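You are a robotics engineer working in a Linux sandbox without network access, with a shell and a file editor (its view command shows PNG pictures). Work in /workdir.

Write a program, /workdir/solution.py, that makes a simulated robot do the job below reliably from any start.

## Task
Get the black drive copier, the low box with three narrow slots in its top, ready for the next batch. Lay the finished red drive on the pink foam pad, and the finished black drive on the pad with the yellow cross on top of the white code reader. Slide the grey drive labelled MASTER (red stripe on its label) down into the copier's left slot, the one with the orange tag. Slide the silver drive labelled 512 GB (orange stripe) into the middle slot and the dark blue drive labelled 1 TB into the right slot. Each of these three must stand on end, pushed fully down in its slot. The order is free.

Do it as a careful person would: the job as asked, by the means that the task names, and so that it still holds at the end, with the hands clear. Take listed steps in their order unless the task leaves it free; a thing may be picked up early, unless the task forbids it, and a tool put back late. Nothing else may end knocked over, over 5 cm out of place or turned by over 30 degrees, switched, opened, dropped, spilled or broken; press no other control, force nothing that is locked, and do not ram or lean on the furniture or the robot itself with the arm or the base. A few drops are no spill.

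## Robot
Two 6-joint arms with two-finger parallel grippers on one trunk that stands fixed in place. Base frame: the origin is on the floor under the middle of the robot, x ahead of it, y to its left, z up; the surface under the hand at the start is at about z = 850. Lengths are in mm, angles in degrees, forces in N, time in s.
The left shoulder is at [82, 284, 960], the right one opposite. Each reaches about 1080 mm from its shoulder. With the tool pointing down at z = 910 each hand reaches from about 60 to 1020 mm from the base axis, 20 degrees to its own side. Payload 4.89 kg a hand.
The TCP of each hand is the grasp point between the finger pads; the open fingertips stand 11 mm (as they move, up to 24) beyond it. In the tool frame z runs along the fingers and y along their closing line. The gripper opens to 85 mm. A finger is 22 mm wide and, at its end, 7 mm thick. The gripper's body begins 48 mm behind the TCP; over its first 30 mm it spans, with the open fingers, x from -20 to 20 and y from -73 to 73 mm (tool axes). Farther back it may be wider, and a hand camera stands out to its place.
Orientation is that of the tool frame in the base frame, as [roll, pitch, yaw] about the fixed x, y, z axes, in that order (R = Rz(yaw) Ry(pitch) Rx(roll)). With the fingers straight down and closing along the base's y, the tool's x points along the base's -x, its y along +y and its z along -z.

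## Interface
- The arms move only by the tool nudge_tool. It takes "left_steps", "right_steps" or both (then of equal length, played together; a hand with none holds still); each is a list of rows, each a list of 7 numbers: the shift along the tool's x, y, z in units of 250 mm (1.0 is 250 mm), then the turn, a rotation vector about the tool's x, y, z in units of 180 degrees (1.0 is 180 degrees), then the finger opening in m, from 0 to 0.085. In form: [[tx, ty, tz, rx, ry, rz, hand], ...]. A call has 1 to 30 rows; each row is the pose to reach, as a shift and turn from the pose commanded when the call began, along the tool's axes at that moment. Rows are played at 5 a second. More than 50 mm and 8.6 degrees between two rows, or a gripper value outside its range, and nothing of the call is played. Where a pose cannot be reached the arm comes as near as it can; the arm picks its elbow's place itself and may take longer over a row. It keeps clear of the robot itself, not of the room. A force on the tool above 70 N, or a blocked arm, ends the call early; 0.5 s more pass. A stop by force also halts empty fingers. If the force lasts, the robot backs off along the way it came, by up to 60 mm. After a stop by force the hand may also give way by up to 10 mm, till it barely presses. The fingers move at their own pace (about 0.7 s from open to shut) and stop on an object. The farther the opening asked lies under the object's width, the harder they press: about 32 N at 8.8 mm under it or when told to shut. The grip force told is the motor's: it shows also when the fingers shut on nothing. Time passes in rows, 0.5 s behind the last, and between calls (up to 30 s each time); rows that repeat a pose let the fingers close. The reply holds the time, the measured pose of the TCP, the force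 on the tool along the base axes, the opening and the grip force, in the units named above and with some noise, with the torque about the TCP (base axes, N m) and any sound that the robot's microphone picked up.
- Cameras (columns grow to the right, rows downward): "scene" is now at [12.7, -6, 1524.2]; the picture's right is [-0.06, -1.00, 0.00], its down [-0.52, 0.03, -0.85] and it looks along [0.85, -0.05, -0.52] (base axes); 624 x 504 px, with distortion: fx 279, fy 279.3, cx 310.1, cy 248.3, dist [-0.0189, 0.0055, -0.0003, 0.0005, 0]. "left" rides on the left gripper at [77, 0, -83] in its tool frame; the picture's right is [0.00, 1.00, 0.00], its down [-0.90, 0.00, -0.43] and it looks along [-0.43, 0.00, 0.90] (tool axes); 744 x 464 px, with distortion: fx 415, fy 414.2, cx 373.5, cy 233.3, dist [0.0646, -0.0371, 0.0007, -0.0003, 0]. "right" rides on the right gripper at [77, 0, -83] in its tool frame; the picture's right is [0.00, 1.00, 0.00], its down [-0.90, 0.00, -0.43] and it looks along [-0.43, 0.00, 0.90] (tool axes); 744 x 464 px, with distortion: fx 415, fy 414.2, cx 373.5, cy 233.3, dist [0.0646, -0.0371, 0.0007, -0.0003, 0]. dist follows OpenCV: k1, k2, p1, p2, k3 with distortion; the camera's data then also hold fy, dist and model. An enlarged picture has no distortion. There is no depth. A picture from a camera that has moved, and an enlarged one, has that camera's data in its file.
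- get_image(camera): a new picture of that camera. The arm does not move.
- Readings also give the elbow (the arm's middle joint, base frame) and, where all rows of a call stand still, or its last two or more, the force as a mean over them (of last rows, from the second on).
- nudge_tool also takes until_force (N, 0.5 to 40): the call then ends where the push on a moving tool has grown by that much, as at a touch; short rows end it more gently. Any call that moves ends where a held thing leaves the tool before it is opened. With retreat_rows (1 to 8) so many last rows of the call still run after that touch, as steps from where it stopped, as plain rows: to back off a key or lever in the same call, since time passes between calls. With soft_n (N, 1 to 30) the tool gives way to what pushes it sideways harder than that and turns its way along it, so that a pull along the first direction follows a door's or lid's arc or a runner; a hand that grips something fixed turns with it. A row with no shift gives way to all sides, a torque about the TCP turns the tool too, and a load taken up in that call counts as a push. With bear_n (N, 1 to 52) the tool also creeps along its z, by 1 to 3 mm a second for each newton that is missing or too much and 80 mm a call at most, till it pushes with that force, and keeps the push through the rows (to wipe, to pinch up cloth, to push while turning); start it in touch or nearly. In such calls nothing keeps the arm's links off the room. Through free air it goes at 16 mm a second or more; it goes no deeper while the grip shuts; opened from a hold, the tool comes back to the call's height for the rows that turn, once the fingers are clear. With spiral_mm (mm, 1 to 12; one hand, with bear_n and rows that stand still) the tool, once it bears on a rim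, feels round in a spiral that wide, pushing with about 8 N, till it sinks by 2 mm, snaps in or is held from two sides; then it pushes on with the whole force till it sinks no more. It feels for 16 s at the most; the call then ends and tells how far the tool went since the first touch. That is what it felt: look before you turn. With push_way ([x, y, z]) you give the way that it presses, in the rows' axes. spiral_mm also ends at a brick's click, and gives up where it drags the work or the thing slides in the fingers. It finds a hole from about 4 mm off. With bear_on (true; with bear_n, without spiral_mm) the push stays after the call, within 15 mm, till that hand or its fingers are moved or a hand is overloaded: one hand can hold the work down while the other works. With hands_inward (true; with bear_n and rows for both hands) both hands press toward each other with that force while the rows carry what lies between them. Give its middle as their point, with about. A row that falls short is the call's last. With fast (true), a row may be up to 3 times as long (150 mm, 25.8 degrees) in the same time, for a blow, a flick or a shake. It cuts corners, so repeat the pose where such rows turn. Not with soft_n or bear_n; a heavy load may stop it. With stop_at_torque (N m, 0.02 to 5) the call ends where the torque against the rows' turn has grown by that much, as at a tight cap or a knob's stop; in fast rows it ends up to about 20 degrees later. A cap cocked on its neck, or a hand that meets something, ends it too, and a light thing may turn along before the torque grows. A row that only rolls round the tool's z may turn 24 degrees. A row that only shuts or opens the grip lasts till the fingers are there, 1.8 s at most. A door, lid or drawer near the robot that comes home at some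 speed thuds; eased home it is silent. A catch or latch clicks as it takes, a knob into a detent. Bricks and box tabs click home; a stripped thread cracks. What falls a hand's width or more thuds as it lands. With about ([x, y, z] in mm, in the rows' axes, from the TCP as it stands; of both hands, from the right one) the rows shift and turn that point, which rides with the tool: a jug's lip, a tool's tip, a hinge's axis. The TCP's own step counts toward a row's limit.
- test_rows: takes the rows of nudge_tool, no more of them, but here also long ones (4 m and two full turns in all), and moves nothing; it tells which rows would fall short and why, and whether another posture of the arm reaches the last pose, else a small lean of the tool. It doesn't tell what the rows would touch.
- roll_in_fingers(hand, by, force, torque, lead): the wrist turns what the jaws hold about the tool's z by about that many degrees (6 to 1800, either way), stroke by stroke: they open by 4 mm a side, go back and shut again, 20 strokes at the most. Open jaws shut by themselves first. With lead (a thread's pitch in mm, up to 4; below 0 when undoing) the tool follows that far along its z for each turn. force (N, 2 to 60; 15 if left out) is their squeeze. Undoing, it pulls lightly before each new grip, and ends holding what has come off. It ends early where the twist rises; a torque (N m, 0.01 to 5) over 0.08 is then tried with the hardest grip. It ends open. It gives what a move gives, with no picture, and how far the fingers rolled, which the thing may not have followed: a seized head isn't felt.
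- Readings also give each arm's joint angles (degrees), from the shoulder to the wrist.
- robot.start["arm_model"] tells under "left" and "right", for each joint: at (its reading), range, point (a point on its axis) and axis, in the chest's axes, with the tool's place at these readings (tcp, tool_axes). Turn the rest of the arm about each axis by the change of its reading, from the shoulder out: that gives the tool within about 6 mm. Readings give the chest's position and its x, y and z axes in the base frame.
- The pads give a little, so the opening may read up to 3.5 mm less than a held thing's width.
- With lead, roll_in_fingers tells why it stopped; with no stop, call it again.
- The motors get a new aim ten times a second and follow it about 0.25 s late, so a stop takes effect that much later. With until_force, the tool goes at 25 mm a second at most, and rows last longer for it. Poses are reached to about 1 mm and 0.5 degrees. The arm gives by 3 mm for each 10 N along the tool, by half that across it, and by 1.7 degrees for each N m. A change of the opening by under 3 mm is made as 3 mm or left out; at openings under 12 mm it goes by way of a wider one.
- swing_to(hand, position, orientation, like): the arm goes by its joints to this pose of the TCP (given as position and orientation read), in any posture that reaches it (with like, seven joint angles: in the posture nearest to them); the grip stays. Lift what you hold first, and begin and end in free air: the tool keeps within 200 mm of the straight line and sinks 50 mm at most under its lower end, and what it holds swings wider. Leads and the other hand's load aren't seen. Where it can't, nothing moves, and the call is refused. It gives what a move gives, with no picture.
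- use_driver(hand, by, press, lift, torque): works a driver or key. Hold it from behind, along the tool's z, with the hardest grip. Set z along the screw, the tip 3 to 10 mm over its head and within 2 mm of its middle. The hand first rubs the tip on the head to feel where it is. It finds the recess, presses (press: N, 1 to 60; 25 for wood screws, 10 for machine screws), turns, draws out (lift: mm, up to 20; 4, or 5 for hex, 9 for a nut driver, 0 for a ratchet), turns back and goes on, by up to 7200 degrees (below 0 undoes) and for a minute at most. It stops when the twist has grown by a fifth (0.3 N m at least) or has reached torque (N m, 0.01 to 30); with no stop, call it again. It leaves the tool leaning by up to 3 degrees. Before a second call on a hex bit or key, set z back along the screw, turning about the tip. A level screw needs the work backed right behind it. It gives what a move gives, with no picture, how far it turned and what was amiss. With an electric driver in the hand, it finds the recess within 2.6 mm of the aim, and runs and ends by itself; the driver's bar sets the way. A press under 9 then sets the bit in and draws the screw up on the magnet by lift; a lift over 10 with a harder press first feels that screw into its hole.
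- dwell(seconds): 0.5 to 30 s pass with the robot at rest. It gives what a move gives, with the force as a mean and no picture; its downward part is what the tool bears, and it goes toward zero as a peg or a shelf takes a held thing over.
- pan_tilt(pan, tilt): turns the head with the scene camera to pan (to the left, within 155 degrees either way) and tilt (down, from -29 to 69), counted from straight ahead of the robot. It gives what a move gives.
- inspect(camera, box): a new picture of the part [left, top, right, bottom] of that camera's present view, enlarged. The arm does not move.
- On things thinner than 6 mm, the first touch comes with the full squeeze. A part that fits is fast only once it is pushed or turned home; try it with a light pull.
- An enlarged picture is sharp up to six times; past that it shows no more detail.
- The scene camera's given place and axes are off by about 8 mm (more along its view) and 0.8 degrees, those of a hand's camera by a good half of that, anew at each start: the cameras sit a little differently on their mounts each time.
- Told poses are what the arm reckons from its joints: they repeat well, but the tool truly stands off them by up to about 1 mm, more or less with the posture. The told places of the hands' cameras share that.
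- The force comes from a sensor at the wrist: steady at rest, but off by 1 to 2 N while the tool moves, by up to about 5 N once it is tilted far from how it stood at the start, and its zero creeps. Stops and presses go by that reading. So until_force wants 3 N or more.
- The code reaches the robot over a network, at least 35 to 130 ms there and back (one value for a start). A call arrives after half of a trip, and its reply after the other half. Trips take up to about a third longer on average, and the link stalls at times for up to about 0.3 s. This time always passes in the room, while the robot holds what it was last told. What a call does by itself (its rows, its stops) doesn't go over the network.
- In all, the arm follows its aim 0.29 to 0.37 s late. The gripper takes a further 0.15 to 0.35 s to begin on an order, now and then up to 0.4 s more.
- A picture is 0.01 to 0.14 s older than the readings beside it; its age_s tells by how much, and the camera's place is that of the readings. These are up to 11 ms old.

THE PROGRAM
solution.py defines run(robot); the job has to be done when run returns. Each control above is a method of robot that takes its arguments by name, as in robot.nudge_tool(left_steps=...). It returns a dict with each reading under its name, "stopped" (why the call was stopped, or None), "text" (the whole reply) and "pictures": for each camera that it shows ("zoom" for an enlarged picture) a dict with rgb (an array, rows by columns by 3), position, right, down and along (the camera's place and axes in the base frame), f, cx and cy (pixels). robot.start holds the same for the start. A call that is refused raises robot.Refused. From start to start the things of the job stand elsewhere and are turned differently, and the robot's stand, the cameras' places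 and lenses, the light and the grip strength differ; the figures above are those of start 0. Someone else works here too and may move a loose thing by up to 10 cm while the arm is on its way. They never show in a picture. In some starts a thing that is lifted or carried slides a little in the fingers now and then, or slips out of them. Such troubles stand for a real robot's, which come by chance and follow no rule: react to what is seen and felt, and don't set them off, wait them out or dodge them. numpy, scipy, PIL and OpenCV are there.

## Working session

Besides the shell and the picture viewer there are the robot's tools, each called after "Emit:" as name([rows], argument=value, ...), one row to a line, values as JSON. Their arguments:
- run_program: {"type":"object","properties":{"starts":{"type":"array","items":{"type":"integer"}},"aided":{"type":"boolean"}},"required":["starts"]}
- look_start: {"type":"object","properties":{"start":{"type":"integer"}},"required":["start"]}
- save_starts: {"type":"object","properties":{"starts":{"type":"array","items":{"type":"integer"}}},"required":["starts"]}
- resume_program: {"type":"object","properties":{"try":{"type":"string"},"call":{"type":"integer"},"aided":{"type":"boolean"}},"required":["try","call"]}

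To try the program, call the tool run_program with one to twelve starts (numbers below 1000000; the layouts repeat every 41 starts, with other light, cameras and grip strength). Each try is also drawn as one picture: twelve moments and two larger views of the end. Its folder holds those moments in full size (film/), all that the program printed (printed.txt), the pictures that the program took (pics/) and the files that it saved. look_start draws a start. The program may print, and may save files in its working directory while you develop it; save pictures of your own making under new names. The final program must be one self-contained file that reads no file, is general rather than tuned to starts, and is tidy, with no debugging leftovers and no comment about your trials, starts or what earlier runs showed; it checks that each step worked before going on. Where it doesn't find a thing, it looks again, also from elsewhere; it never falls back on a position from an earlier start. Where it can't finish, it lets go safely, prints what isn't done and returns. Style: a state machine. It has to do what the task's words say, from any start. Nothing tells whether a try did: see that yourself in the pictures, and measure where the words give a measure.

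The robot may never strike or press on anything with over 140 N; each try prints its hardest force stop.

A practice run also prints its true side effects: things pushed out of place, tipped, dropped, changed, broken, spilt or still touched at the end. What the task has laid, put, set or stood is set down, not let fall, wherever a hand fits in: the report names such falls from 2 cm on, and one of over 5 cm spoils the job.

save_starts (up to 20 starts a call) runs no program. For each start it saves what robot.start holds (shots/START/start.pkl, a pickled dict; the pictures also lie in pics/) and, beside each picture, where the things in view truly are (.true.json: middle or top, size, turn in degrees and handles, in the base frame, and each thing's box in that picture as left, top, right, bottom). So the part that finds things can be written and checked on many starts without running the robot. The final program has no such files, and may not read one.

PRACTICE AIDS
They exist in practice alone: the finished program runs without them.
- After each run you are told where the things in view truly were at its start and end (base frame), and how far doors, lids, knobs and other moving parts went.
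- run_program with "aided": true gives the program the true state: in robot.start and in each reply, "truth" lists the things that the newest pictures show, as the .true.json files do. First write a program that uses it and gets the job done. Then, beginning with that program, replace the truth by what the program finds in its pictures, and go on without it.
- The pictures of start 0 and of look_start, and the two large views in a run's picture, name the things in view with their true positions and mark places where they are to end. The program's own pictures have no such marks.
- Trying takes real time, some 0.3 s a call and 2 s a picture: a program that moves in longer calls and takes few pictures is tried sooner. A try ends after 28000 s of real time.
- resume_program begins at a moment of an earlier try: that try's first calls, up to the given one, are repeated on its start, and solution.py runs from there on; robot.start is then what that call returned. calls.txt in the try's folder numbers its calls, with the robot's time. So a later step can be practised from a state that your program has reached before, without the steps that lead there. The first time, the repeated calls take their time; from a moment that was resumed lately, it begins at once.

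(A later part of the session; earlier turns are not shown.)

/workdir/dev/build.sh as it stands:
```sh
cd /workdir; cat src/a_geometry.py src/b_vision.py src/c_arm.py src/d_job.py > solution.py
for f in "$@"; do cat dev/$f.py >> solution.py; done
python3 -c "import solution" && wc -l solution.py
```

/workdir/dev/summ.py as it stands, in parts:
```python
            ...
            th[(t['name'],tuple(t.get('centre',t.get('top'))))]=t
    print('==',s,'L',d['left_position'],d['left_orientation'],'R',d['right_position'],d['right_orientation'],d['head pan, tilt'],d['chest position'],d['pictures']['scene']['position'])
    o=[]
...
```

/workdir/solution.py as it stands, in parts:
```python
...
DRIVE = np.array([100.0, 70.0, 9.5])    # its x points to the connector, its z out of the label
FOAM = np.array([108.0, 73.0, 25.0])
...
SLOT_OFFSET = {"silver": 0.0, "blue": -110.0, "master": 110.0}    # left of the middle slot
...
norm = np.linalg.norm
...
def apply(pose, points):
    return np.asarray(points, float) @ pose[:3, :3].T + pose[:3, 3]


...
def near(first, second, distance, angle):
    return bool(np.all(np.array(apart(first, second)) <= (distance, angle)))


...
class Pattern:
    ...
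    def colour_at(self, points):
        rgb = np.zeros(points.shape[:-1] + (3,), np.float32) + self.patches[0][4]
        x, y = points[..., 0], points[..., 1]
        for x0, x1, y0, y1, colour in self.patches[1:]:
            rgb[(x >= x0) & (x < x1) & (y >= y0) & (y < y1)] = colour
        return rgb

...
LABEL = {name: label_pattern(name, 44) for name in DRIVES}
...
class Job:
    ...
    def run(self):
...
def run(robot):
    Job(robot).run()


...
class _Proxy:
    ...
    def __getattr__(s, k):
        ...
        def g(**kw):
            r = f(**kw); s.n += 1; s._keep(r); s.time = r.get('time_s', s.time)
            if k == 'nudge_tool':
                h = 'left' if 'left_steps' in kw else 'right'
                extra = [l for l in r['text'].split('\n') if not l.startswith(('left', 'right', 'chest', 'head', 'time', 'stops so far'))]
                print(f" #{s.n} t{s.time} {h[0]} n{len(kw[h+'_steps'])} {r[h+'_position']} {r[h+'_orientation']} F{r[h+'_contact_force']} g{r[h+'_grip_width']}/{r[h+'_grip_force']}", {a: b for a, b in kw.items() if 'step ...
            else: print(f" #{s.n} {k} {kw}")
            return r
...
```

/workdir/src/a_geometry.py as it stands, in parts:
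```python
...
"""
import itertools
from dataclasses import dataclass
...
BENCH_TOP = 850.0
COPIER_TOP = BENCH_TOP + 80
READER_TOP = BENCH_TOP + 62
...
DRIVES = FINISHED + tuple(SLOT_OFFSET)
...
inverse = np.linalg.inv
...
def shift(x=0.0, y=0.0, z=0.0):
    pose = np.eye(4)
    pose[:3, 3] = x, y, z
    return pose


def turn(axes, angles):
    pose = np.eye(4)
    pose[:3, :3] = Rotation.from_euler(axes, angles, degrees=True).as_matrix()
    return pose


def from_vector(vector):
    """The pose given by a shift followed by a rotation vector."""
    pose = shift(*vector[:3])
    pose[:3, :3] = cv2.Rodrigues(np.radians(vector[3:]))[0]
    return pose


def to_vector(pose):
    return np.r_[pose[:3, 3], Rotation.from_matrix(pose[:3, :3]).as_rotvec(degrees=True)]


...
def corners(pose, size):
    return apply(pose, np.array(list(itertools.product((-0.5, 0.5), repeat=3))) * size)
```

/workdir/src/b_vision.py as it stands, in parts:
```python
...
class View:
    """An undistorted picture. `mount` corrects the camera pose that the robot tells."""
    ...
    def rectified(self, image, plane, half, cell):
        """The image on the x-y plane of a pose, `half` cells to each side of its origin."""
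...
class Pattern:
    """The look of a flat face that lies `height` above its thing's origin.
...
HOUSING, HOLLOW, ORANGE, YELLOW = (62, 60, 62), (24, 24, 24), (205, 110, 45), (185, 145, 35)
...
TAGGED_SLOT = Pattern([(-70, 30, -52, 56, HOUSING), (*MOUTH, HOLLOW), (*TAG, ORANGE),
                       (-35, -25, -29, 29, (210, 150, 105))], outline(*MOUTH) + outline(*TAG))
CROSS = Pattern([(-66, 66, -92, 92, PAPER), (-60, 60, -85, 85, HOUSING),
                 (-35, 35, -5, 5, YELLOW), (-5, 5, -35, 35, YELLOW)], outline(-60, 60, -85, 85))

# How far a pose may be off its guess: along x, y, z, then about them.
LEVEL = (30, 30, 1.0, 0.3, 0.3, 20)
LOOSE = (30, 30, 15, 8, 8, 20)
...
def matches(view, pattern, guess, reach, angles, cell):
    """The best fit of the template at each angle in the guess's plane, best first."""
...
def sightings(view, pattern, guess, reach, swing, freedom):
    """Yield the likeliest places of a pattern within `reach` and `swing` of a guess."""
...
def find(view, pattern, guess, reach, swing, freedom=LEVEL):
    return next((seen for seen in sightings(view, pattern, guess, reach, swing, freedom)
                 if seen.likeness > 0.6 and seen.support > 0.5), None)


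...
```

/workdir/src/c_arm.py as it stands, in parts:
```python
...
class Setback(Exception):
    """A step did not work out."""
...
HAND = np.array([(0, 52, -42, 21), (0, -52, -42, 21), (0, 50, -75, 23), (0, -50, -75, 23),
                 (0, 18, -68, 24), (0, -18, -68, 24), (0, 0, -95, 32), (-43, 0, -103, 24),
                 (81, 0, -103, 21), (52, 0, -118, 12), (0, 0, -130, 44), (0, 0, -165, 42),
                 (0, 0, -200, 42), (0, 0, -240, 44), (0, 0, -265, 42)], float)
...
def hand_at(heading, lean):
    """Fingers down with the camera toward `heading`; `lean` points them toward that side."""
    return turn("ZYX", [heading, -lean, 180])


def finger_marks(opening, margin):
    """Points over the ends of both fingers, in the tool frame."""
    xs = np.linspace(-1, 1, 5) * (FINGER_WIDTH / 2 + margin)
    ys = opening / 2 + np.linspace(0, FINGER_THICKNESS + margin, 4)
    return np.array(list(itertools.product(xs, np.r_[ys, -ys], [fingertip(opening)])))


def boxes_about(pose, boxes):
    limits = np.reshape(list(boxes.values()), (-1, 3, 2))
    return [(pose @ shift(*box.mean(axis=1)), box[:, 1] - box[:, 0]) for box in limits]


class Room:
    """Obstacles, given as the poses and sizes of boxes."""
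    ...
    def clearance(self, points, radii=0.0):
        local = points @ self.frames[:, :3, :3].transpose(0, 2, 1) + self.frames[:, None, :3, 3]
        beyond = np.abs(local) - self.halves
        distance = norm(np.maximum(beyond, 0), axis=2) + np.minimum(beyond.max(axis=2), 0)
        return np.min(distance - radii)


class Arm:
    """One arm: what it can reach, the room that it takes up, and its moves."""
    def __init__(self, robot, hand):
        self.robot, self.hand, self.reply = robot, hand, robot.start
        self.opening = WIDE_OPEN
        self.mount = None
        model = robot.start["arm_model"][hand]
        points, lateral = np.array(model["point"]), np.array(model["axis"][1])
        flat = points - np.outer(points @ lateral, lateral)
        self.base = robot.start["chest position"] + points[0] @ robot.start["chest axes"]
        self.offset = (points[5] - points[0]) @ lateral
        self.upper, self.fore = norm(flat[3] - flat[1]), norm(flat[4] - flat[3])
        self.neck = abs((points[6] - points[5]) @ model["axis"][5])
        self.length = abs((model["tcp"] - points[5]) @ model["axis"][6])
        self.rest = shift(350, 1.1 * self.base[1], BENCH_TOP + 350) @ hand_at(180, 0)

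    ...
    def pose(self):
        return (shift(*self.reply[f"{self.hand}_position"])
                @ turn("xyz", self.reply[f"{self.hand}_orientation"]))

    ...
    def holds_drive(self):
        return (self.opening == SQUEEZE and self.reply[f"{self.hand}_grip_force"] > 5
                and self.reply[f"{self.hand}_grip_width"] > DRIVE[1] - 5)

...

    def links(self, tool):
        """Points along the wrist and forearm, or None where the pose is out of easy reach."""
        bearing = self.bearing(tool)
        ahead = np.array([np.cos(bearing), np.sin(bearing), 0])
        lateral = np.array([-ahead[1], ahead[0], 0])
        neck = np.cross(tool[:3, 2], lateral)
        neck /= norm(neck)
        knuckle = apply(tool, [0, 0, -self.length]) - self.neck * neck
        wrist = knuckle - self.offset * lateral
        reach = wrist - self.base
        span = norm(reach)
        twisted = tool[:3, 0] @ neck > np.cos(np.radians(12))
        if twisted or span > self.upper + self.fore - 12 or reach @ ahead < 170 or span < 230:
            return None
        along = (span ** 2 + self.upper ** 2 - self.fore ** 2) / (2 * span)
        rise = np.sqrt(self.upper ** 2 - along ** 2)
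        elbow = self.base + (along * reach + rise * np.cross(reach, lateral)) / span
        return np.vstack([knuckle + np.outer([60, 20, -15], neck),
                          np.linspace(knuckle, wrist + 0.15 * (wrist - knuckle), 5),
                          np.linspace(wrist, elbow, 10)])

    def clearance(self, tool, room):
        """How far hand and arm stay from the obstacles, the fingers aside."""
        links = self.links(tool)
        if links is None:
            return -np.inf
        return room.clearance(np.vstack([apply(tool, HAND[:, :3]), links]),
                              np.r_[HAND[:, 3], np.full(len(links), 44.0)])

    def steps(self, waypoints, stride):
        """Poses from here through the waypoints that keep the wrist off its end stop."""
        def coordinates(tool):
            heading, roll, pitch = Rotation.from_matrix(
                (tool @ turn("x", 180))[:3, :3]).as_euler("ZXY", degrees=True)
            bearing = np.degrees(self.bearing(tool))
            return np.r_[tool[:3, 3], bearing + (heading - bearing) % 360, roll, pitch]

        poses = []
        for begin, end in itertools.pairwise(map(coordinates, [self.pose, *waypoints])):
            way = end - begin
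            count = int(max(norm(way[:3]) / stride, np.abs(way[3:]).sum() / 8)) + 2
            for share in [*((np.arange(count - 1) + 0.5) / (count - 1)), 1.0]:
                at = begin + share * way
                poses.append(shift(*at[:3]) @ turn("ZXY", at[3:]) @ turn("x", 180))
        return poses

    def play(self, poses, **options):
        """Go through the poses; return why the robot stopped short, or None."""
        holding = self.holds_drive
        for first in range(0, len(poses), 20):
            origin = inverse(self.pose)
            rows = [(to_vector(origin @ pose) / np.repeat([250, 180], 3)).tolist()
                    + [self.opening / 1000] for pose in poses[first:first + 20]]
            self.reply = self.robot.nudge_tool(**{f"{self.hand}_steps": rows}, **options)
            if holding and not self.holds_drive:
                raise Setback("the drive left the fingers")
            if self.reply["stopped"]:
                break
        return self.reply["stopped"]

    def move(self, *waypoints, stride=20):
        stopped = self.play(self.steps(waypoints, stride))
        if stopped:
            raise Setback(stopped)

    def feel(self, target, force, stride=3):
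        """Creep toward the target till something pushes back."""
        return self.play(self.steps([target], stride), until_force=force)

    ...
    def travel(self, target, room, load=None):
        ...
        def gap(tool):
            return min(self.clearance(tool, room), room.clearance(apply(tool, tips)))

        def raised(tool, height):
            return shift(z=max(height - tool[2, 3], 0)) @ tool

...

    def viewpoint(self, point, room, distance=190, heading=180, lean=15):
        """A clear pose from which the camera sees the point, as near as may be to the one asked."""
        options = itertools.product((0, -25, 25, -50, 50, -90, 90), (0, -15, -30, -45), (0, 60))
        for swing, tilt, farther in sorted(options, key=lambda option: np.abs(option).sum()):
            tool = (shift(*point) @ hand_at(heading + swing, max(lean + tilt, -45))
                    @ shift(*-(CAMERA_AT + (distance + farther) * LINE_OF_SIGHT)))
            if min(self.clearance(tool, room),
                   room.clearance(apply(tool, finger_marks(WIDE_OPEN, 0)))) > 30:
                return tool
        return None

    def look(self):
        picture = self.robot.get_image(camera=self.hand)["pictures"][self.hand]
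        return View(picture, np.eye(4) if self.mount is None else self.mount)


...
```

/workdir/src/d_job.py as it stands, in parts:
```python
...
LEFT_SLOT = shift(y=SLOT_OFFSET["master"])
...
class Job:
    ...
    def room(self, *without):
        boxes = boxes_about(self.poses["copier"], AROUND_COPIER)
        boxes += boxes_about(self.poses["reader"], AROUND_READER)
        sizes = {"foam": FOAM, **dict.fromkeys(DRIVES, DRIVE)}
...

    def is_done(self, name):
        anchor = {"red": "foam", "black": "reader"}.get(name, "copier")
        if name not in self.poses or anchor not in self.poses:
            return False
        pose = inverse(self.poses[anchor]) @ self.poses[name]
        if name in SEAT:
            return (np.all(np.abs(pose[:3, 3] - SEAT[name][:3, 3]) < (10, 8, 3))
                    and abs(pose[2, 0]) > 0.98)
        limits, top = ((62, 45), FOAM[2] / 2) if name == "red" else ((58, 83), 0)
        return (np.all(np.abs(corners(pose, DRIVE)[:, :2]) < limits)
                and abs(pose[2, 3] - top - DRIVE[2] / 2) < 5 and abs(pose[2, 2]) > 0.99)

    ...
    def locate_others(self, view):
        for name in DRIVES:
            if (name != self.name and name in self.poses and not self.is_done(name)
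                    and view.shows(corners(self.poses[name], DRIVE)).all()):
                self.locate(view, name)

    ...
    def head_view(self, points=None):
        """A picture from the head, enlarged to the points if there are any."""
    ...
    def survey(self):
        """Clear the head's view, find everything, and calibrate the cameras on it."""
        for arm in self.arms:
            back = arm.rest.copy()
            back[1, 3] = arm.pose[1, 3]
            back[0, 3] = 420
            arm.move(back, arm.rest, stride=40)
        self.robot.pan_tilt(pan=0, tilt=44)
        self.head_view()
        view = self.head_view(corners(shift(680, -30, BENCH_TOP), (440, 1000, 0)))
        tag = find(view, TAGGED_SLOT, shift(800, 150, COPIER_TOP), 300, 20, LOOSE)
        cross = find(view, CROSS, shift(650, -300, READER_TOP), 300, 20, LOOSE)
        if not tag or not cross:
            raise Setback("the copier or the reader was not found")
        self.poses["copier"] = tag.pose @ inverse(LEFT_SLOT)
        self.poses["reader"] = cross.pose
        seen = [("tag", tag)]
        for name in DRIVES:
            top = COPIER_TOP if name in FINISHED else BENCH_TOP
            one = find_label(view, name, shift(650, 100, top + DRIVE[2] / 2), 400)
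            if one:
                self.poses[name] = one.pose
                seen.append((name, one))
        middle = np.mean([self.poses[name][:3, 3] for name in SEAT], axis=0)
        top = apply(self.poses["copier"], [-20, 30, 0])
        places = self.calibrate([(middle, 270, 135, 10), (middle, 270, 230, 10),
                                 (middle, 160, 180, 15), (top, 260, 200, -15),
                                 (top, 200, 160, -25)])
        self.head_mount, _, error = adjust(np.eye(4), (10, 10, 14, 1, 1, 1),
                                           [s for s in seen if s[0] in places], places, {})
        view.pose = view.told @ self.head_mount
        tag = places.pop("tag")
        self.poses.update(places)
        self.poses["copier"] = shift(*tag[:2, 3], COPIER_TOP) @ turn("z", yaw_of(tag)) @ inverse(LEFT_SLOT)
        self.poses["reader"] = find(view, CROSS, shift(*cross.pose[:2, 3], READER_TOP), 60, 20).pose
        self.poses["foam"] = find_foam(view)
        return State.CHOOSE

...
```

```bash
cd /workdir; cat runs/005_start0/log.txt; cat > dev/lib.py <<'E'
import sys,os,json,pickle,time,glob
exec(''.join(open('/workdir/src/'+f).read() for f in('a_geometry.py','b_vision.py','c_arm.py','d_job.py')))
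np.set_printoptions(precision=2,suppress=True,linewidth=200)
def load(f,mount=np.zeros(6)):
    f=f.replace('.png','')
    d=json.load(open(f+'.json')); d['rgb']=cv2.imread(f+'.png')[...,::-1]
    return View(d,from_vector(np.array(mount,float)))
E
python3 - <<'E'
exec(open('dev/lib.py').read())
v=load(glob.glob('runs/005_start0/pics/*zoom.png')[0])
for pat,g in((TAGGED_SLOT, shift(800, 150, COPIER_TOP)),(CROSS, shift(650, -300, READER_TOP))):
    print([(round(s,2),p[:3,3]) for s,p in matches(v,pat,g,300,[-10,0,10],2)])
    for s in sightings(v,pat,g,300,20,LOOSE): print(to_vector(s.pose),s.likeness,s.support)
w=load('runs/003_start0/pics/009_right',[-4.29,2.39,-.49,-.17,-.25,0])
a=w.rectified(w.rgb,shift(685,-341,912)@turn('z',-90.4),(300,251),.5)[::-1]
cv2.imwrite('view/a.png',np.hstack([v.rgb[:503],a[:503]])[...,::-1])
E
```

```text
STATE survey None t 0
 #1 t3.0 l n11 [350.0, 461.4, 1199.7] [-179.8, 0.1, 180.0] F[-0.1, -0.2, 0.7] g85.1/0.0  
 #2 t5.9 r n11 [349.4, -461.4, 1200.2] [179.9, 0.1, 180.0] F[-0.6, -0.1, 0.2] g85.1/0.0  
 #3 pan_tilt {'pan': 0, 'tilt': 44}
 #4 get_image {'camera': 'scene'}
 #5 inspect {'camera': 'scene', 'box': [143, 112, 499, 400]}
    find tag [874.  178.1 927.5] yaw -1.1 tilt 0.4 like 0.77 sup 0.65 
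    find cross None
survey (None): the copier or the reader was not found
Not in place: red, black, silver, blue, master
[(0.78, array([868., 178., 930.])), (0.67, array([867.66, 176.66, 930.  ])), (0.67, array([869.4 , 182.55, 930.  ]))]
[873.97 178.1  927.51  -0.41   0.18  -1.15] 0.765533447265625 0.65
[(0.55, array([ 694., -342.,  912.])), (0.46, array([ 699.59, -341.24,  912.  ])), (0.41, array([ 697.73, -340.32,  912.  ]))]
[ 702.   -342.18  904.91    2.64   -0.86    3.09] 0.5448155403137207 0.6527777777777778
```

View /workdir/view/a.png

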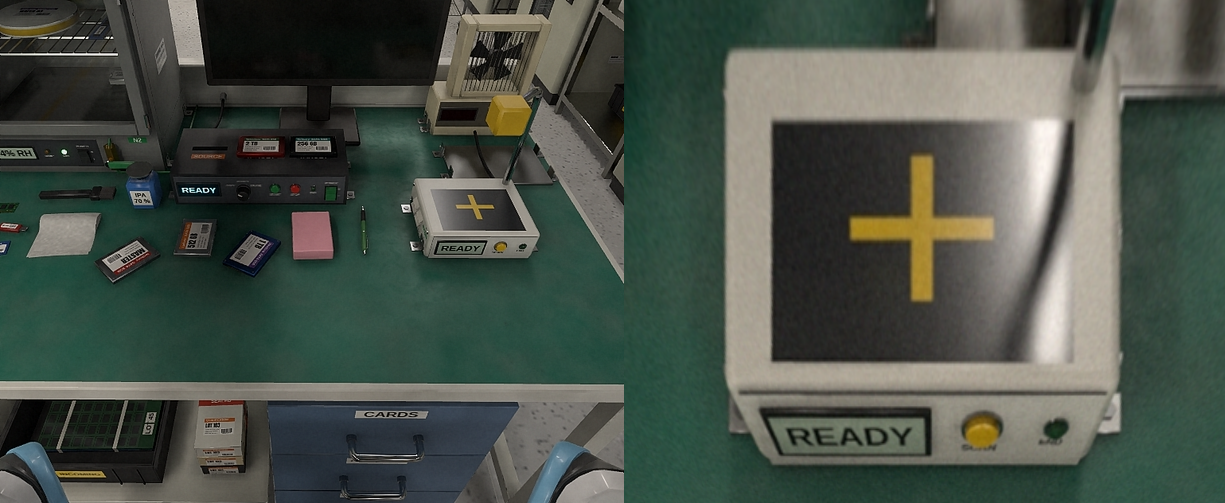

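```bash
cd /workdir; python3 - <<'E'
s=open('src/b_vision.py').read()
a=s.index('CROSS = '); b=s.index('# How far a pose')
s=s[:a]+'''CROSS = Pattern([(-44, 44, -44, 44, HOUSING), (-36, 36, -5.6, 5.6, YELLOW),
                 (-5.6, 5.6, -36, 36, YELLOW)],
                [edge for side in (-5.6, 5.6) for near_end, far_end in ((8, 35), (-8, -35))
                 for edge in ((near_end, side, far_end, side), (side, near_end, side, far_end))])

'''+s[b:]
open('src/b_vision.py','w').write(s)
s=open('src/d_job.py').read()
a=s.index('        self.robot.pan_tilt(pan=0'); b=s.index('        for name in DRIVES:\n            top = COPIER_TOP')
s=s[:a]+'''        self.robot.pan_tilt(pan=0, tilt=44)
        self.head_view()
        wide = self.head_view(corners(shift(680, -30, BENCH_TOP), (440, 1000, 0)))
        guess = matches(wide, CROSS, shift(680, 0, READER_TOP), 550, (-20, -10, 0, 10, 20), 2)[0][1]
        cross_view = self.head_view(corners(guess, (200, 250, 0)))
        cross = find(cross_view, CROSS, guess, 30, 10, LEVEL)
        guess = matches(wide, TAGGED_SLOT, shift(680, 0, COPIER_TOP), 550, (-20, -10, 0, 10, 20), 2)[0][1]
        view = self.head_view(corners(guess @ shift(-150, -20, -50), (380, 560, 0)))
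        tag = find(view, TAGGED_SLOT, guess, 30, 10, LOOSE)
        if not tag or not cross:
            raise Setback("the copier or the reader was not found")
        self.poses["copier"] = tag.pose @ inverse(LEFT_SLOT)
        self.poses["reader"] = cross.pose
        seen = [("tag", tag)]
'''+s[b:]
s=s.replace('''        self.poses["reader"] = find(view, CROSS''','''        cross_view.pose = cross_view.told @ self.head_mount
        self.poses["reader"] = find(cross_view, CROSS''').replace('(58, 83), 0)','(58, 74), 0)')
open('src/d_job.py','w').write(s)
E
sh dev/build.sh tail
```

```text
1112 solution.py
```

Emit:
run_program(starts=[0], aided=true)

```text
start 0: the program ran to its end; ended at 8 s after 7 calls; force stops 0; side effects: none; picture: runs/006_start0/film.png
truly, at the start (base frame, mm): solid-state drive middle [863.0, 73.0, 935.0], turned -90.0 degrees; antistatic foam pad middle [668.0, -30.0, 863.0]; solid-state drive middle [863.0, -37.0, 935.0], turned -90.0 degrees; code reader pad top [685.0, -341.0, 912.0], turned -90.0 degrees; solid-state drive middle [611.0, 315.0, 855.0], turned 135.0 degrees; solid-state drive middle [669.0, 195.0, 855.0], turned -1.0 degrees; solid-state drive middle [627.0, 83.0, 855.0], turned 151.0 degrees; cleanroom wiper middle [677.0, 459.0, 853.0], its own corners [[621.0, 510.0, 851.0], [619.0, 505.0, 851.0], [624.0, 503.0, 852.0], [631.0, 507.0, 854.0]], 30% lying open; solvent dispenser middle [780.0, 314.0, 894.0], turned -90.0 degrees; desiccator door middle [880.0, 496.0, 1114.0], turned to 0.0 degrees (shut 0.0, open 105.0); desiccator nitrogen valve middle [847.0, 365.0, 900.0], turned to -0.0 degrees (shut 0.0, open 90.0); memory card middle [642.0, 575.0, 852.0], turned -80.0 degrees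; antistatic brush middle [801.0, 470.0, 857.0], turned -87.0 degrees; flash drive middle [697.0, 564.0, 855.0], turned -98.0 degrees; desiccator power switch middle [883.0, 467.0, 896.0], turned to 7.0 degrees (shut -7.0, open 7.0); drive copier mode dial middle [760.0, 107.0, 891.0], turned to -60.0 degrees (shut -60.0, open 60.0)
truly, at the end (base frame, mm): solid-state drive middle [863.0, 73.0, 935.0], turned -90.0 degrees; antistatic foam pad middle [668.0, -30.0, 863.0]; solid-state drive middle [863.0, -37.0, 935.0], turned -90.0 degrees; code reader pad top [685.0, -341.0, 912.0], turned -90.0 degrees; solid-state drive middle [611.0, 315.0, 855.0], turned 135.0 degrees; solid-state drive middle [669.0, 195.0, 855.0], turned -1.0 degrees; solid-state drive middle [627.0, 83.0, 855.0], turned 151.0 degrees; code reader scan button middle [609.0, -372.0, 886.0], slid to -0.0 (shut 0.0, open 2.0)
truly, parts that move: desiccator door turns from 0 (shut) to 105 (open) degrees: 0 at the start, 0 to 0 on the way, 0 at the end; desiccator nitrogen valve turns from 0 (shut) to 90 (open) degrees: -0 at the start, -0 to -0 on the way, -0 at the end; desiccator power switch turns from -7 (shut) to 7 (open) degrees: 7 at the start, 7 to 7 on the way, 7 at the end; drive copier mode dial turns from -60 (shut) to 60 (open) degrees: -60 at the start, -60 to -60 on the way, -60 at the end; code reader scan button slides from 0 (shut) to 2 (open) mm: -0 at the start, -0 to -0 on the way, -0 at the end
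survey (None): there is no clear way for the arm
Not in place: red, black, silver, blue, master
```

```bash
cd /workdir; tail -9 runs/006_start0/log.txt; sed -i 's/self.rest = shift(350,/self.rest = shift(380,/; s/reach @ ahead < 170/reach @ ahead < 150/' src/c_arm.py
cat > dev/mock.py <<'E'
"""Crude kinematic stand-in for the robot, for checking the program's logic offline."""
import numpy as np, cv2, json, pickle, itertools
from scipy.spatial.transform import Rotation as Rot
import solution as S
from solution import shift,turn,apply,inverse,from_vector,to_vector,corners,DRIVE,FOAM,norm
def tex(pat,hx,hy,base,off=(0,0)):
    x,y=np.meshgrid((np.arange(int(hx*2*4))+.5)/4-hx,(np.arange(int(hy*2*4))+.5)/4-hy)
    return pat.colour_at(np.dstack([x-off[0],y-off[1]]))
TEX={n:tex(S.LABEL[n],50,35,None) for n in S.DRIVES}
t=tex(S.TAGGED_SLOT,85,180,None,(5,110))
for v in(0,-110): t=np.where(tex(S.SLOT,85,180,None,(5,v))<30,24,t)
TEX['copier']=t.astype(np.float32); TEX['reader']=tex(S.CROSS,85,100,None)
COL={**S.CASE,'copier':(55,58,64),'reader':(180,178,170),'foam':(200,125,140)}
class Refused(Exception): pass
class Mock:
    Refused=Refused
    def __init__(s,n,seed=0,hook=None):
        s.rng=np.random.default_rng(seed); s.hook=hook
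        s.start=pickle.load(open(f'/workdir/shots/{n}/start.pkl','rb'))
        th=json.load(open(f'/workdir/shots/{n}/pics/000_scene.true.json'))['things']
        T=sorted([t for t in th if t['name']=='solid-state drive'],key=lambda t:(t['centre'][2],t['centre'][1]))
        s.P={k:shift(*t['centre'])@shift(z=-.25)@turn('z',t['yaw']) for k,t in zip(('blue','silver','master','black','red'),T)}
        s.B=B=shift(*T[4]['centre'][:2],930)@turn('z',T[4]['yaw']+90); s.X=B@shift(-168,-415,-18)
        s.P['foam']=B@shift(-195,-105,-67.5)
        s.tool={h:shift(*s.start[h+'_position'])@turn('xyz',s.start[h+'_orientation']) for h in('left','right')}
        s.w={'left':85.,'right':85.}; s.held={}; s.t=0; s.n=0; s.pics=0; s.pt=s.start['head pan, tilt']; s.events=[]
        s.mount={c:from_vector(s.rng.normal(size=6)*np.repeat([2.5,.27],3)*(1.8 if c=='scene' else 1)) for c in('left','right','scene')}
        s.room=S.Room(S.boxes_about(B,S.AROUND_COPIER)+S.boxes_about(s.X,S.AROUND_READER)); s.arms={h:S.Arm(s,h) for h in s.tool}; s.minclear=99
    def reply(s,stopped=None):
        r={'stopped':stopped,'text':stopped or '','pictures':{},'time_s':round(s.t,1)}
        for h,T in s.tool.items():
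            r[h+'_position']=T[:3,3].round(1).tolist(); r[h+'_orientation']=Rot.from_matrix(T[:3,:3]).as_euler('xyz',degrees=True).round(1).tolist()
            r[h+'_grip_width']=s.w[h]; r[h+'_grip_force']=32. if h in s.held else 0.; r[h+'_contact_force']=[0,0,0]
        s.n+=1
        if s.n>2500: raise RuntimeError('endless')
        return r
    def floor(s,pts,but=None):
        z=np.full(len(pts),850.); q=apply(inverse(s.B),pts)
        z[(abs(q[:,0]+5)<85)&(abs(q[:,1])<180)]=930
        for v in(-110,0,110): z[(abs(q[:,0])<7.2)&(abs(q[:,1]-v)<38)]=890
        q=apply(inverse(s.X),pts); z[(abs(q[:,0])<85)&(abs(q[:,1])<100)]=912
        for n,P in s.P.items():
            if n==but: continue
            c=corners(P,FOAM if n=='foam' else DRIVE); hull=cv2.convexHull(c[:,:2].astype(np.float32))
            ins=np.array([cv2.pointPolygonTest(hull,(float(p[0]),float(p[1])),False)>0 for p in pts]); z[ins]=np.maximum(z[ins],c[:,2].max())
        return z
    def body(s,P): return apply(P,np.array(list(itertools.product((-.5,-.25,0,.25,.5),(-.5,0,.5),(-.5,.5))))*DRIVE)
    def depth(s,h,T):
        p=apply(T,S.finger_marks(s.w[h],0)); n=None
        if h in s.held: n,L=s.held[h]; p=np.vstack([p,s.body(T@L)])
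        return (s.floor(p,n)-p[:,2]).max()
    def drop(s,h):
        n,L=s.held.pop(h); p=s.body(s.P[n]); d=(s.floor(p,n)-p[:,2]).max(); s.P[n]=shift(z=d)@s.P[n]
        if d<-8: s.events.append(f'{n} fell {-d:.0f}')
    def nudge_tool(s,left_steps=None,right_steps=None,until_force=None,**kw):
        stop=None
        for h,rows in(('left',left_steps),('right',right_steps)):
            if not rows: continue
            T0=prev=s.tool[h]; Ts=[T0@from_vector(np.array(r[:6])*np.repeat([250,180],3)) for r in rows]
            assert 1<=len(rows)<=30
            for T,r in zip(Ts,rows):
                if not S.near(prev,T,50,8.6) or not 0<=r[6]<=.085: s.events.append('refused'); raise Refused('row too long')
                prev=T
            for T,r in zip(Ts,rows):
                s.t+=.2; w=r[6]*1000
                if h in s.held:
                    if w>s.w[h]+1: s.drop(h); s.w[h]=w
                else:
                    for n in S.DRIVES:
                        L=inverse(s.tool[h])@s.P[n]
                        for ax,W in((1,70),(2,9.5)):
                            q=apply(inverse(L),[(x,L[1,3],z) for x in(-11,-5,0,5,11) for z in(16,10,0,-10)])
                            if w<W<s.w[h] and abs(L[1,ax])>.97 and abs(L[1,3])<(s.w[h]-W)/2+1 and (abs(q)<DRIVE/2+[0,1,0]).all(1).any():
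                                L[1,3]=0; s.held[h]=(n,L); w=W+.1
                    s.w[h]=w
                a=s.tool[h]; v=to_vector(inverse(a)@T); k=int(norm(v[:3])/(.5 if until_force else 10))+1
                for i in range(1,k+1):
                    U=a@from_vector(v*i/k)
                    if s.depth(h,U)>max(.3,s.depth(h,s.tool[h])+.05):
                        stop='touch' if until_force else 'force'
                        if not until_force: s.events.append(f'CRASH at {U[:3,3].round()}')
                        break
                    s.tool[h]=U
                c=s.arms[h].clearance(s.tool[h],s.room); s.minclear=min(s.minclear,c)
                if h in s.held: s.P[s.held[h][0]]=s.tool[h]@s.held[h][1]
                if s.hook: stop=s.hook(s,h) or stop
                if stop: break
        s.t+=.6
        return s.reply(stop)
    def dwell(s,seconds): s.t+=seconds; return s.reply()
    def pan_tilt(s,pan,tilt): s.pt=[pan,tilt]; return s.reply()
    def cam(s,c):
        p=dict(s.start['pictures'][c]); p.pop('dist'); p['fy']=p['f']
        if c=='scene': T=shift(5,0,1505)@turn('ZY',s.pt); T[:3,:3]=T[:3,:3]@np.array([[0,0,1],[-1,0,0],[0,-1,0]])
        else: T=shift(76.3,0,-83); T[:3,:3]=np.array([[0,1,0],[-.9026,0,-.4305],[-.4305,0,.9026]]).T; T=s.tool[c]@T
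        p.update(position=T[:3,3],right=T[:3,0],down=T[:3,1],along=T[:3,2]); return p,T@s.mount[c]
    def render(s,p,T):
        H,W=p['rgb'].shape[:2]; K=np.array([[2*p['f'],0,2*p['cx']+.5],[0,2*p['f'],2*p['cy']+.5],[0,0,1]]); s.pics+=1
        im=np.zeros((2*H,2*W,3),np.uint8); im[:]=(45,100,78); Z=np.zeros((2*H,2*W),np.float32)
        for n,P,size in [('copier',s.B@shift(-5,0,-40),np.array([170,360,80])),('reader',s.X@shift(0,0,-31),np.array([170,200,62]))]+[(n,P,FOAM if n=='foam' else DRIVE) for n,P in s.P.items()]:
            C=inverse(T)@P
            for ax in range(3):
                for sg in(-1,1):
                    a,b=[i for i in range(3) if i!=ax]; o=C[:3,3]+sg*C[:3,ax]*size[ax]/2; nrm=sg*C[:3,ax]
                    if nrm@o>=0: continue
                    q=np.array([o+i*C[:3,a]*size[a]/2+j*C[:3,b]*size[b]/2 for i in(-1,1) for j in(-1,1)])@K.T
                    if (q[:,2]<5).all(): continue
                    x0,y0,x1,y1=0,0,2*W,2*H
                    if (q[:,2]>5).all(): u=q[:,:2]/q[:,2:]; x0,y0=np.clip(u.min(0)-1,0,[2*W,2*H]).astype(int); x1,y1=np.clip(u.max(0)+2,0,[2*W,2*H]).astype(int)
                    if x1<=x0 or y1<=y0: continue
                    M=inverse(K@np.c_[C[:3,a],C[:3,b],o]).astype(np.float32); X=np.arange(x0,x1,dtype=np.float32)[None]; Y=np.arange(y0,y1,dtype=np.float32)[:,None]
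                    u,v,w=[m[0]*X+(m[1]*Y+m[2]) for m in M]; u/=w+1e-12; v/=w+1e-12
                    m=(abs(u)<=size[a]/2)&(abs(v)<=size[b]/2)&(w>Z[y0:y1,x0:x1]); Z[y0:y1,x0:x1][m]=w[m]
                    if ax==2 and sg==1 and n in TEX: t=TEX[n]; im[y0:y1,x0:x1][m]=t[np.minimum((v[m]+size[b]/2)*4,t.shape[0]-1).astype(int),np.minimum((u[m]+size[a]/2)*4,t.shape[1]-1).astype(int)]
                    else: im[y0:y1,x0:x1][m]=np.array(COL[n])*(1 if ax==2 else .8)
        im=cv2.resize(im,(W,H),interpolation=cv2.INTER_AREA); p['rgb']=np.clip(im+s.rng.normal(size=(H,W,1))*2,0,255).astype(np.uint8); s.lastpic=p['rgb']; return p
    def get_image(s,camera): return {'pictures':{camera:s.render(*s.cam(camera))},'stopped':None,'text':''}
    def inspect(s,camera,box):
        p,T=s.cam(camera); H,W=p['rgb'].shape[:2]; assert 0<=box[0]<box[2]<=W and 0<=box[1]<box[3]<=H,box
        k=W/(box[2]-box[0]); p.update(f=p['f']*k,cx=(p['cx']-box[0])*k,cy=(p['cy']-box[1])*k); p.pop('fy')
        return {'pictures':{'zoom':s.render(p,T)},'stopped':None,'text':''}
    def result(s):
        bad=[]
        for n,v in S.SLOT_OFFSET.items():
            if norm((inverse(s.B)@s.P[n])[:3,3]-(0,v,10))>5: bad.append(n)
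        if norm((inverse(s.P['foam'])@s.P['red'])[:3,3]-(0,0,17.25))>10: bad.append('red')
        if norm((inverse(s.X)@s.P['black'])[:3,3]-(0,0,4.75))>15: bad.append('black')
        return bad
E
cat > dev/t_mock.py <<'E'
import sys,time; sys.path[:0]=['/workdir','/workdir/dev']
import cv2; cv2.setNumThreads(1)
from mock import *
for n in map(int,sys.argv[1:]):
    m=Mock(n,n); t=time.time(); S.run(m); print('==',n,'BAD' if m.result() else 'ok',m.result(),m.events,'t',round(m.t),'calls',m.n,'pics',m.pics,'minclear',round(m.minclear,1),'cpu',round(time.time()-t))
E
sh dev/build.sh; python3 dev/t_mock.py 0 21 14
```

```text
 #7 inspect {'camera': 'scene', 'box': [160, 161, 352, 317]}
    find tag [873.4 178.4 925.8] yaw -0.5 tilt 1.0 like 0.79 sup 0.95 
    label red [876.8  69.1 928.6] yaw -90.6 tilt 0.6 like 0.90 sup 1.00 err [13.8 -3.9 -6.4] tyaw -90.0 ttilt 0
    label black [876.9 -40.9 928.5] yaw -90.2 tilt 0.2 like 0.95 sup 0.79 err [13.9 -3.9 -6.5] tyaw -90.0 ttilt 0
    label silver [682.5 190.  848.4] yaw -1.4 tilt 0.8 like 0.90 sup 1.00 err [13.5 -5.  -6.6] tyaw -1.0 ttilt 0
    label blue [640.7  78.4 848.5] yaw 151.5 tilt 0.1 like 0.94 sup 1.00 err [13.7 -4.6 -6.5] tyaw 151.0 ttilt 0
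    label master [623.  309.9 849. ] yaw 134.7 tilt 0.4 like 0.93 sup 0.87 err [12.  -5.1 -6. ] tyaw 135.0 ttilt 0
survey (None): there is no clear way for the arm
Not in place: red, black, silver, blue, master
1048 solution.py
lay (black): there is no clear way for the arm
Not in place: black, silver, blue, master
== 0 BAD ['silver', 'blue', 'master', 'black'] [] t 66 calls 30 pics 18 minclear 20.0 cpu 10
grasp (red): there is no clear way for the arm
lay (black): there is no clear way for the arm
Not in place: red, black, silver, blue, master
== 21 BAD ['silver', 'blue', 'master', 'red', 'black'] [] t 123 calls 36 pics 32 minclear 14.0 cpu 29
lay (black): there is no clear way for the arm
Not in place: black, silver, blue, master
== 14 BAD ['silver', 'blue', 'master', 'black'] [] t 60 calls 29 pics 18 minclear 26.3 cpu 10
```

```bash
cd /workdir; python3 - <<'E'
s=open('src/c_arm.py').read()
a=s.index('    def links(self'); b=s.index('    def play(self')
s=s[:a]+'''    def clearance(self, tool, room):
        """How far hand and arm stay from the obstacles and from the limits of their reach."""
        bearing = self.bearing(tool)
        ahead = np.array([np.cos(bearing), np.sin(bearing), 0])
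        lateral = np.array([-ahead[1], ahead[0], 0])
        neck = np.cross(tool[:3, 2], lateral)
        neck /= norm(neck)
        knuckle = apply(tool, [0, 0, -self.length]) - self.neck * neck
        wrist = knuckle - self.offset * lateral
        reach = wrist - self.base
        span = norm(reach)
        along = (span ** 2 + self.upper ** 2 - self.fore ** 2) / (2 * span)
        rise = np.sqrt(max(self.upper ** 2 - along ** 2, 0))
        elbow = self.base + (along * reach + rise * np.cross(reach, lateral)) / span
        links = np.vstack([knuckle + np.outer([60, 20, -15], neck),
                           np.linspace(knuckle, wrist + 0.15 * (wrist - knuckle), 5),
                           np.linspace(wrist, elbow, 10)])
        twist_left = np.degrees(np.arccos(np.clip(tool[:3, 0] @ neck, -1, 1))) - 8
        return min(room.clearance(np.vstack([apply(tool, HAND[:, :3]), links]),
                                  np.r_[HAND[:, 3], np.full(len(links), 44.0)]),
                   1.5 * (self.upper + self.fore - 4 - span), reach @ ahead - 130, 2 * twist_left)

    def steps(self, begin, end, stride):
        """Poses that ease from one pose to another and keep the wrist off its end stop."""
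        def coordinates(tool):
            heading, roll, pitch = Rotation.from_matrix(
                (tool @ turn("x", 180))[:3, :3]).as_euler("ZXY", degrees=True)
            bearing = np.degrees(self.bearing(tool))
            return np.r_[tool[:3, 3], bearing + (heading - bearing) % 360, roll, pitch]

        first = coordinates(begin)
        way = coordinates(end) - first
        count = int(max(norm(way[:3]) / stride, np.abs(way[3:]).sum() / 8)) + 1
        shares = np.r_[(np.arange(count) + 0.5) / count, 1.0]
        return [shift(*at[:3]) @ turn("ZXY", at[3:]) @ turn("x", 180)
                for at in first + np.outer(shares, way)]

'''+s[b:]
s=s.replace('''        stopped = self.play(self.steps(waypoints, stride))
''','''        legs = itertools.pairwise([self.pose, *waypoints])
        stopped = self.play([pose for leg in legs for pose in self.steps(*leg, stride)])
''').replace("self.steps([target], stride)","self.steps(self.pose, target, stride)")
a=s.index('        def raised(tool'); b=s.index('    def viewpoint')
s=s[:a]+'''        def ways_out(tool):
            back = -tool[:3, 2] * (120, 120, 0)
            home = (self.base - tool[:3, 3]) * (0.15, 0.15, 0)
            return [shift(*aside) @ shift(z=up) @ tool for aside in (np.zeros(3), back, home)
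                    for up in (0, 35, 90, 160) if up or norm(aside) > 20]

        @functools.cache
        def is_clear(first, second):
            return all(gap(tool) > needed for tool in self.steps(nodes[first], nodes[second], 15))

        def length(route):
            return sum(norm(nodes[a][:3, 3] - nodes[b][:3, 3]) + 30
                       for a, b in itertools.pairwise(route))

        needed = min(gap(self.pose) - 2, gap(target) - 2, 12)
        hub = shift(480, self.base[1] / 4, BENCH_TOP + 200) @ hand_at(180, 0)
        exits, entries = ways_out(self.pose), ways_out(target)
        nodes = [self.pose, target, hub, *exits, *entries]
        stops = [None, *range(3, 3 + len(exits))], [None, 2], [None, *range(-len(entries), 0)]
        routes = [[0, *filter(None, between), 1] for between in itertools.product(*stops)]
        for route in sorted(routes, key=length):
            if all(is_clear(*leg) for leg in itertools.pairwise(route)):
                return self.move(*(nodes[k] for k in route[1:]), stride=40 if load is None else 25)
        raise Setback("there is no clear way for the arm")

'''+s[b:]
open('src/c_arm.py','w').write(s)
E
sed -i 's/^import itertools/import functools\nimport itertools/' src/a_geometry.py
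sh dev/build.sh; (python3 dev/t_mock.py 6 15 26 > /tmp/o1 2>&1 &); python3 dev/t_mock.py 0 21 14; sleep 5; cat /tmp/o1; sh dev/build.sh tail
```

```text
1049 solution.py
All five drives are in place.
== 0 ok [] [] t 187 calls 100 pics 49 minclear 13.2 cpu 26
All five drives are in place.
== 21 ok [] [] t 218 calls 114 pics 54 minclear 14.1 cpu 19
All five drives are in place.
== 14 ok [] [] t 206 calls 111 pics 54 minclear 15.7 cpu 19
All five drives are in place.
== 6 ok [] [] t 201 calls 108 pics 54 minclear 14.0 cpu 27
All five drives are in place.
== 15 ok [] [] t 196 calls 109 pics 54 minclear 15.8 cpu 19
All five drives are in place.
== 26 ok [] [] t 205 calls 109 pics 54 minclear 12.8 cpu 19
1113 solution.py
```

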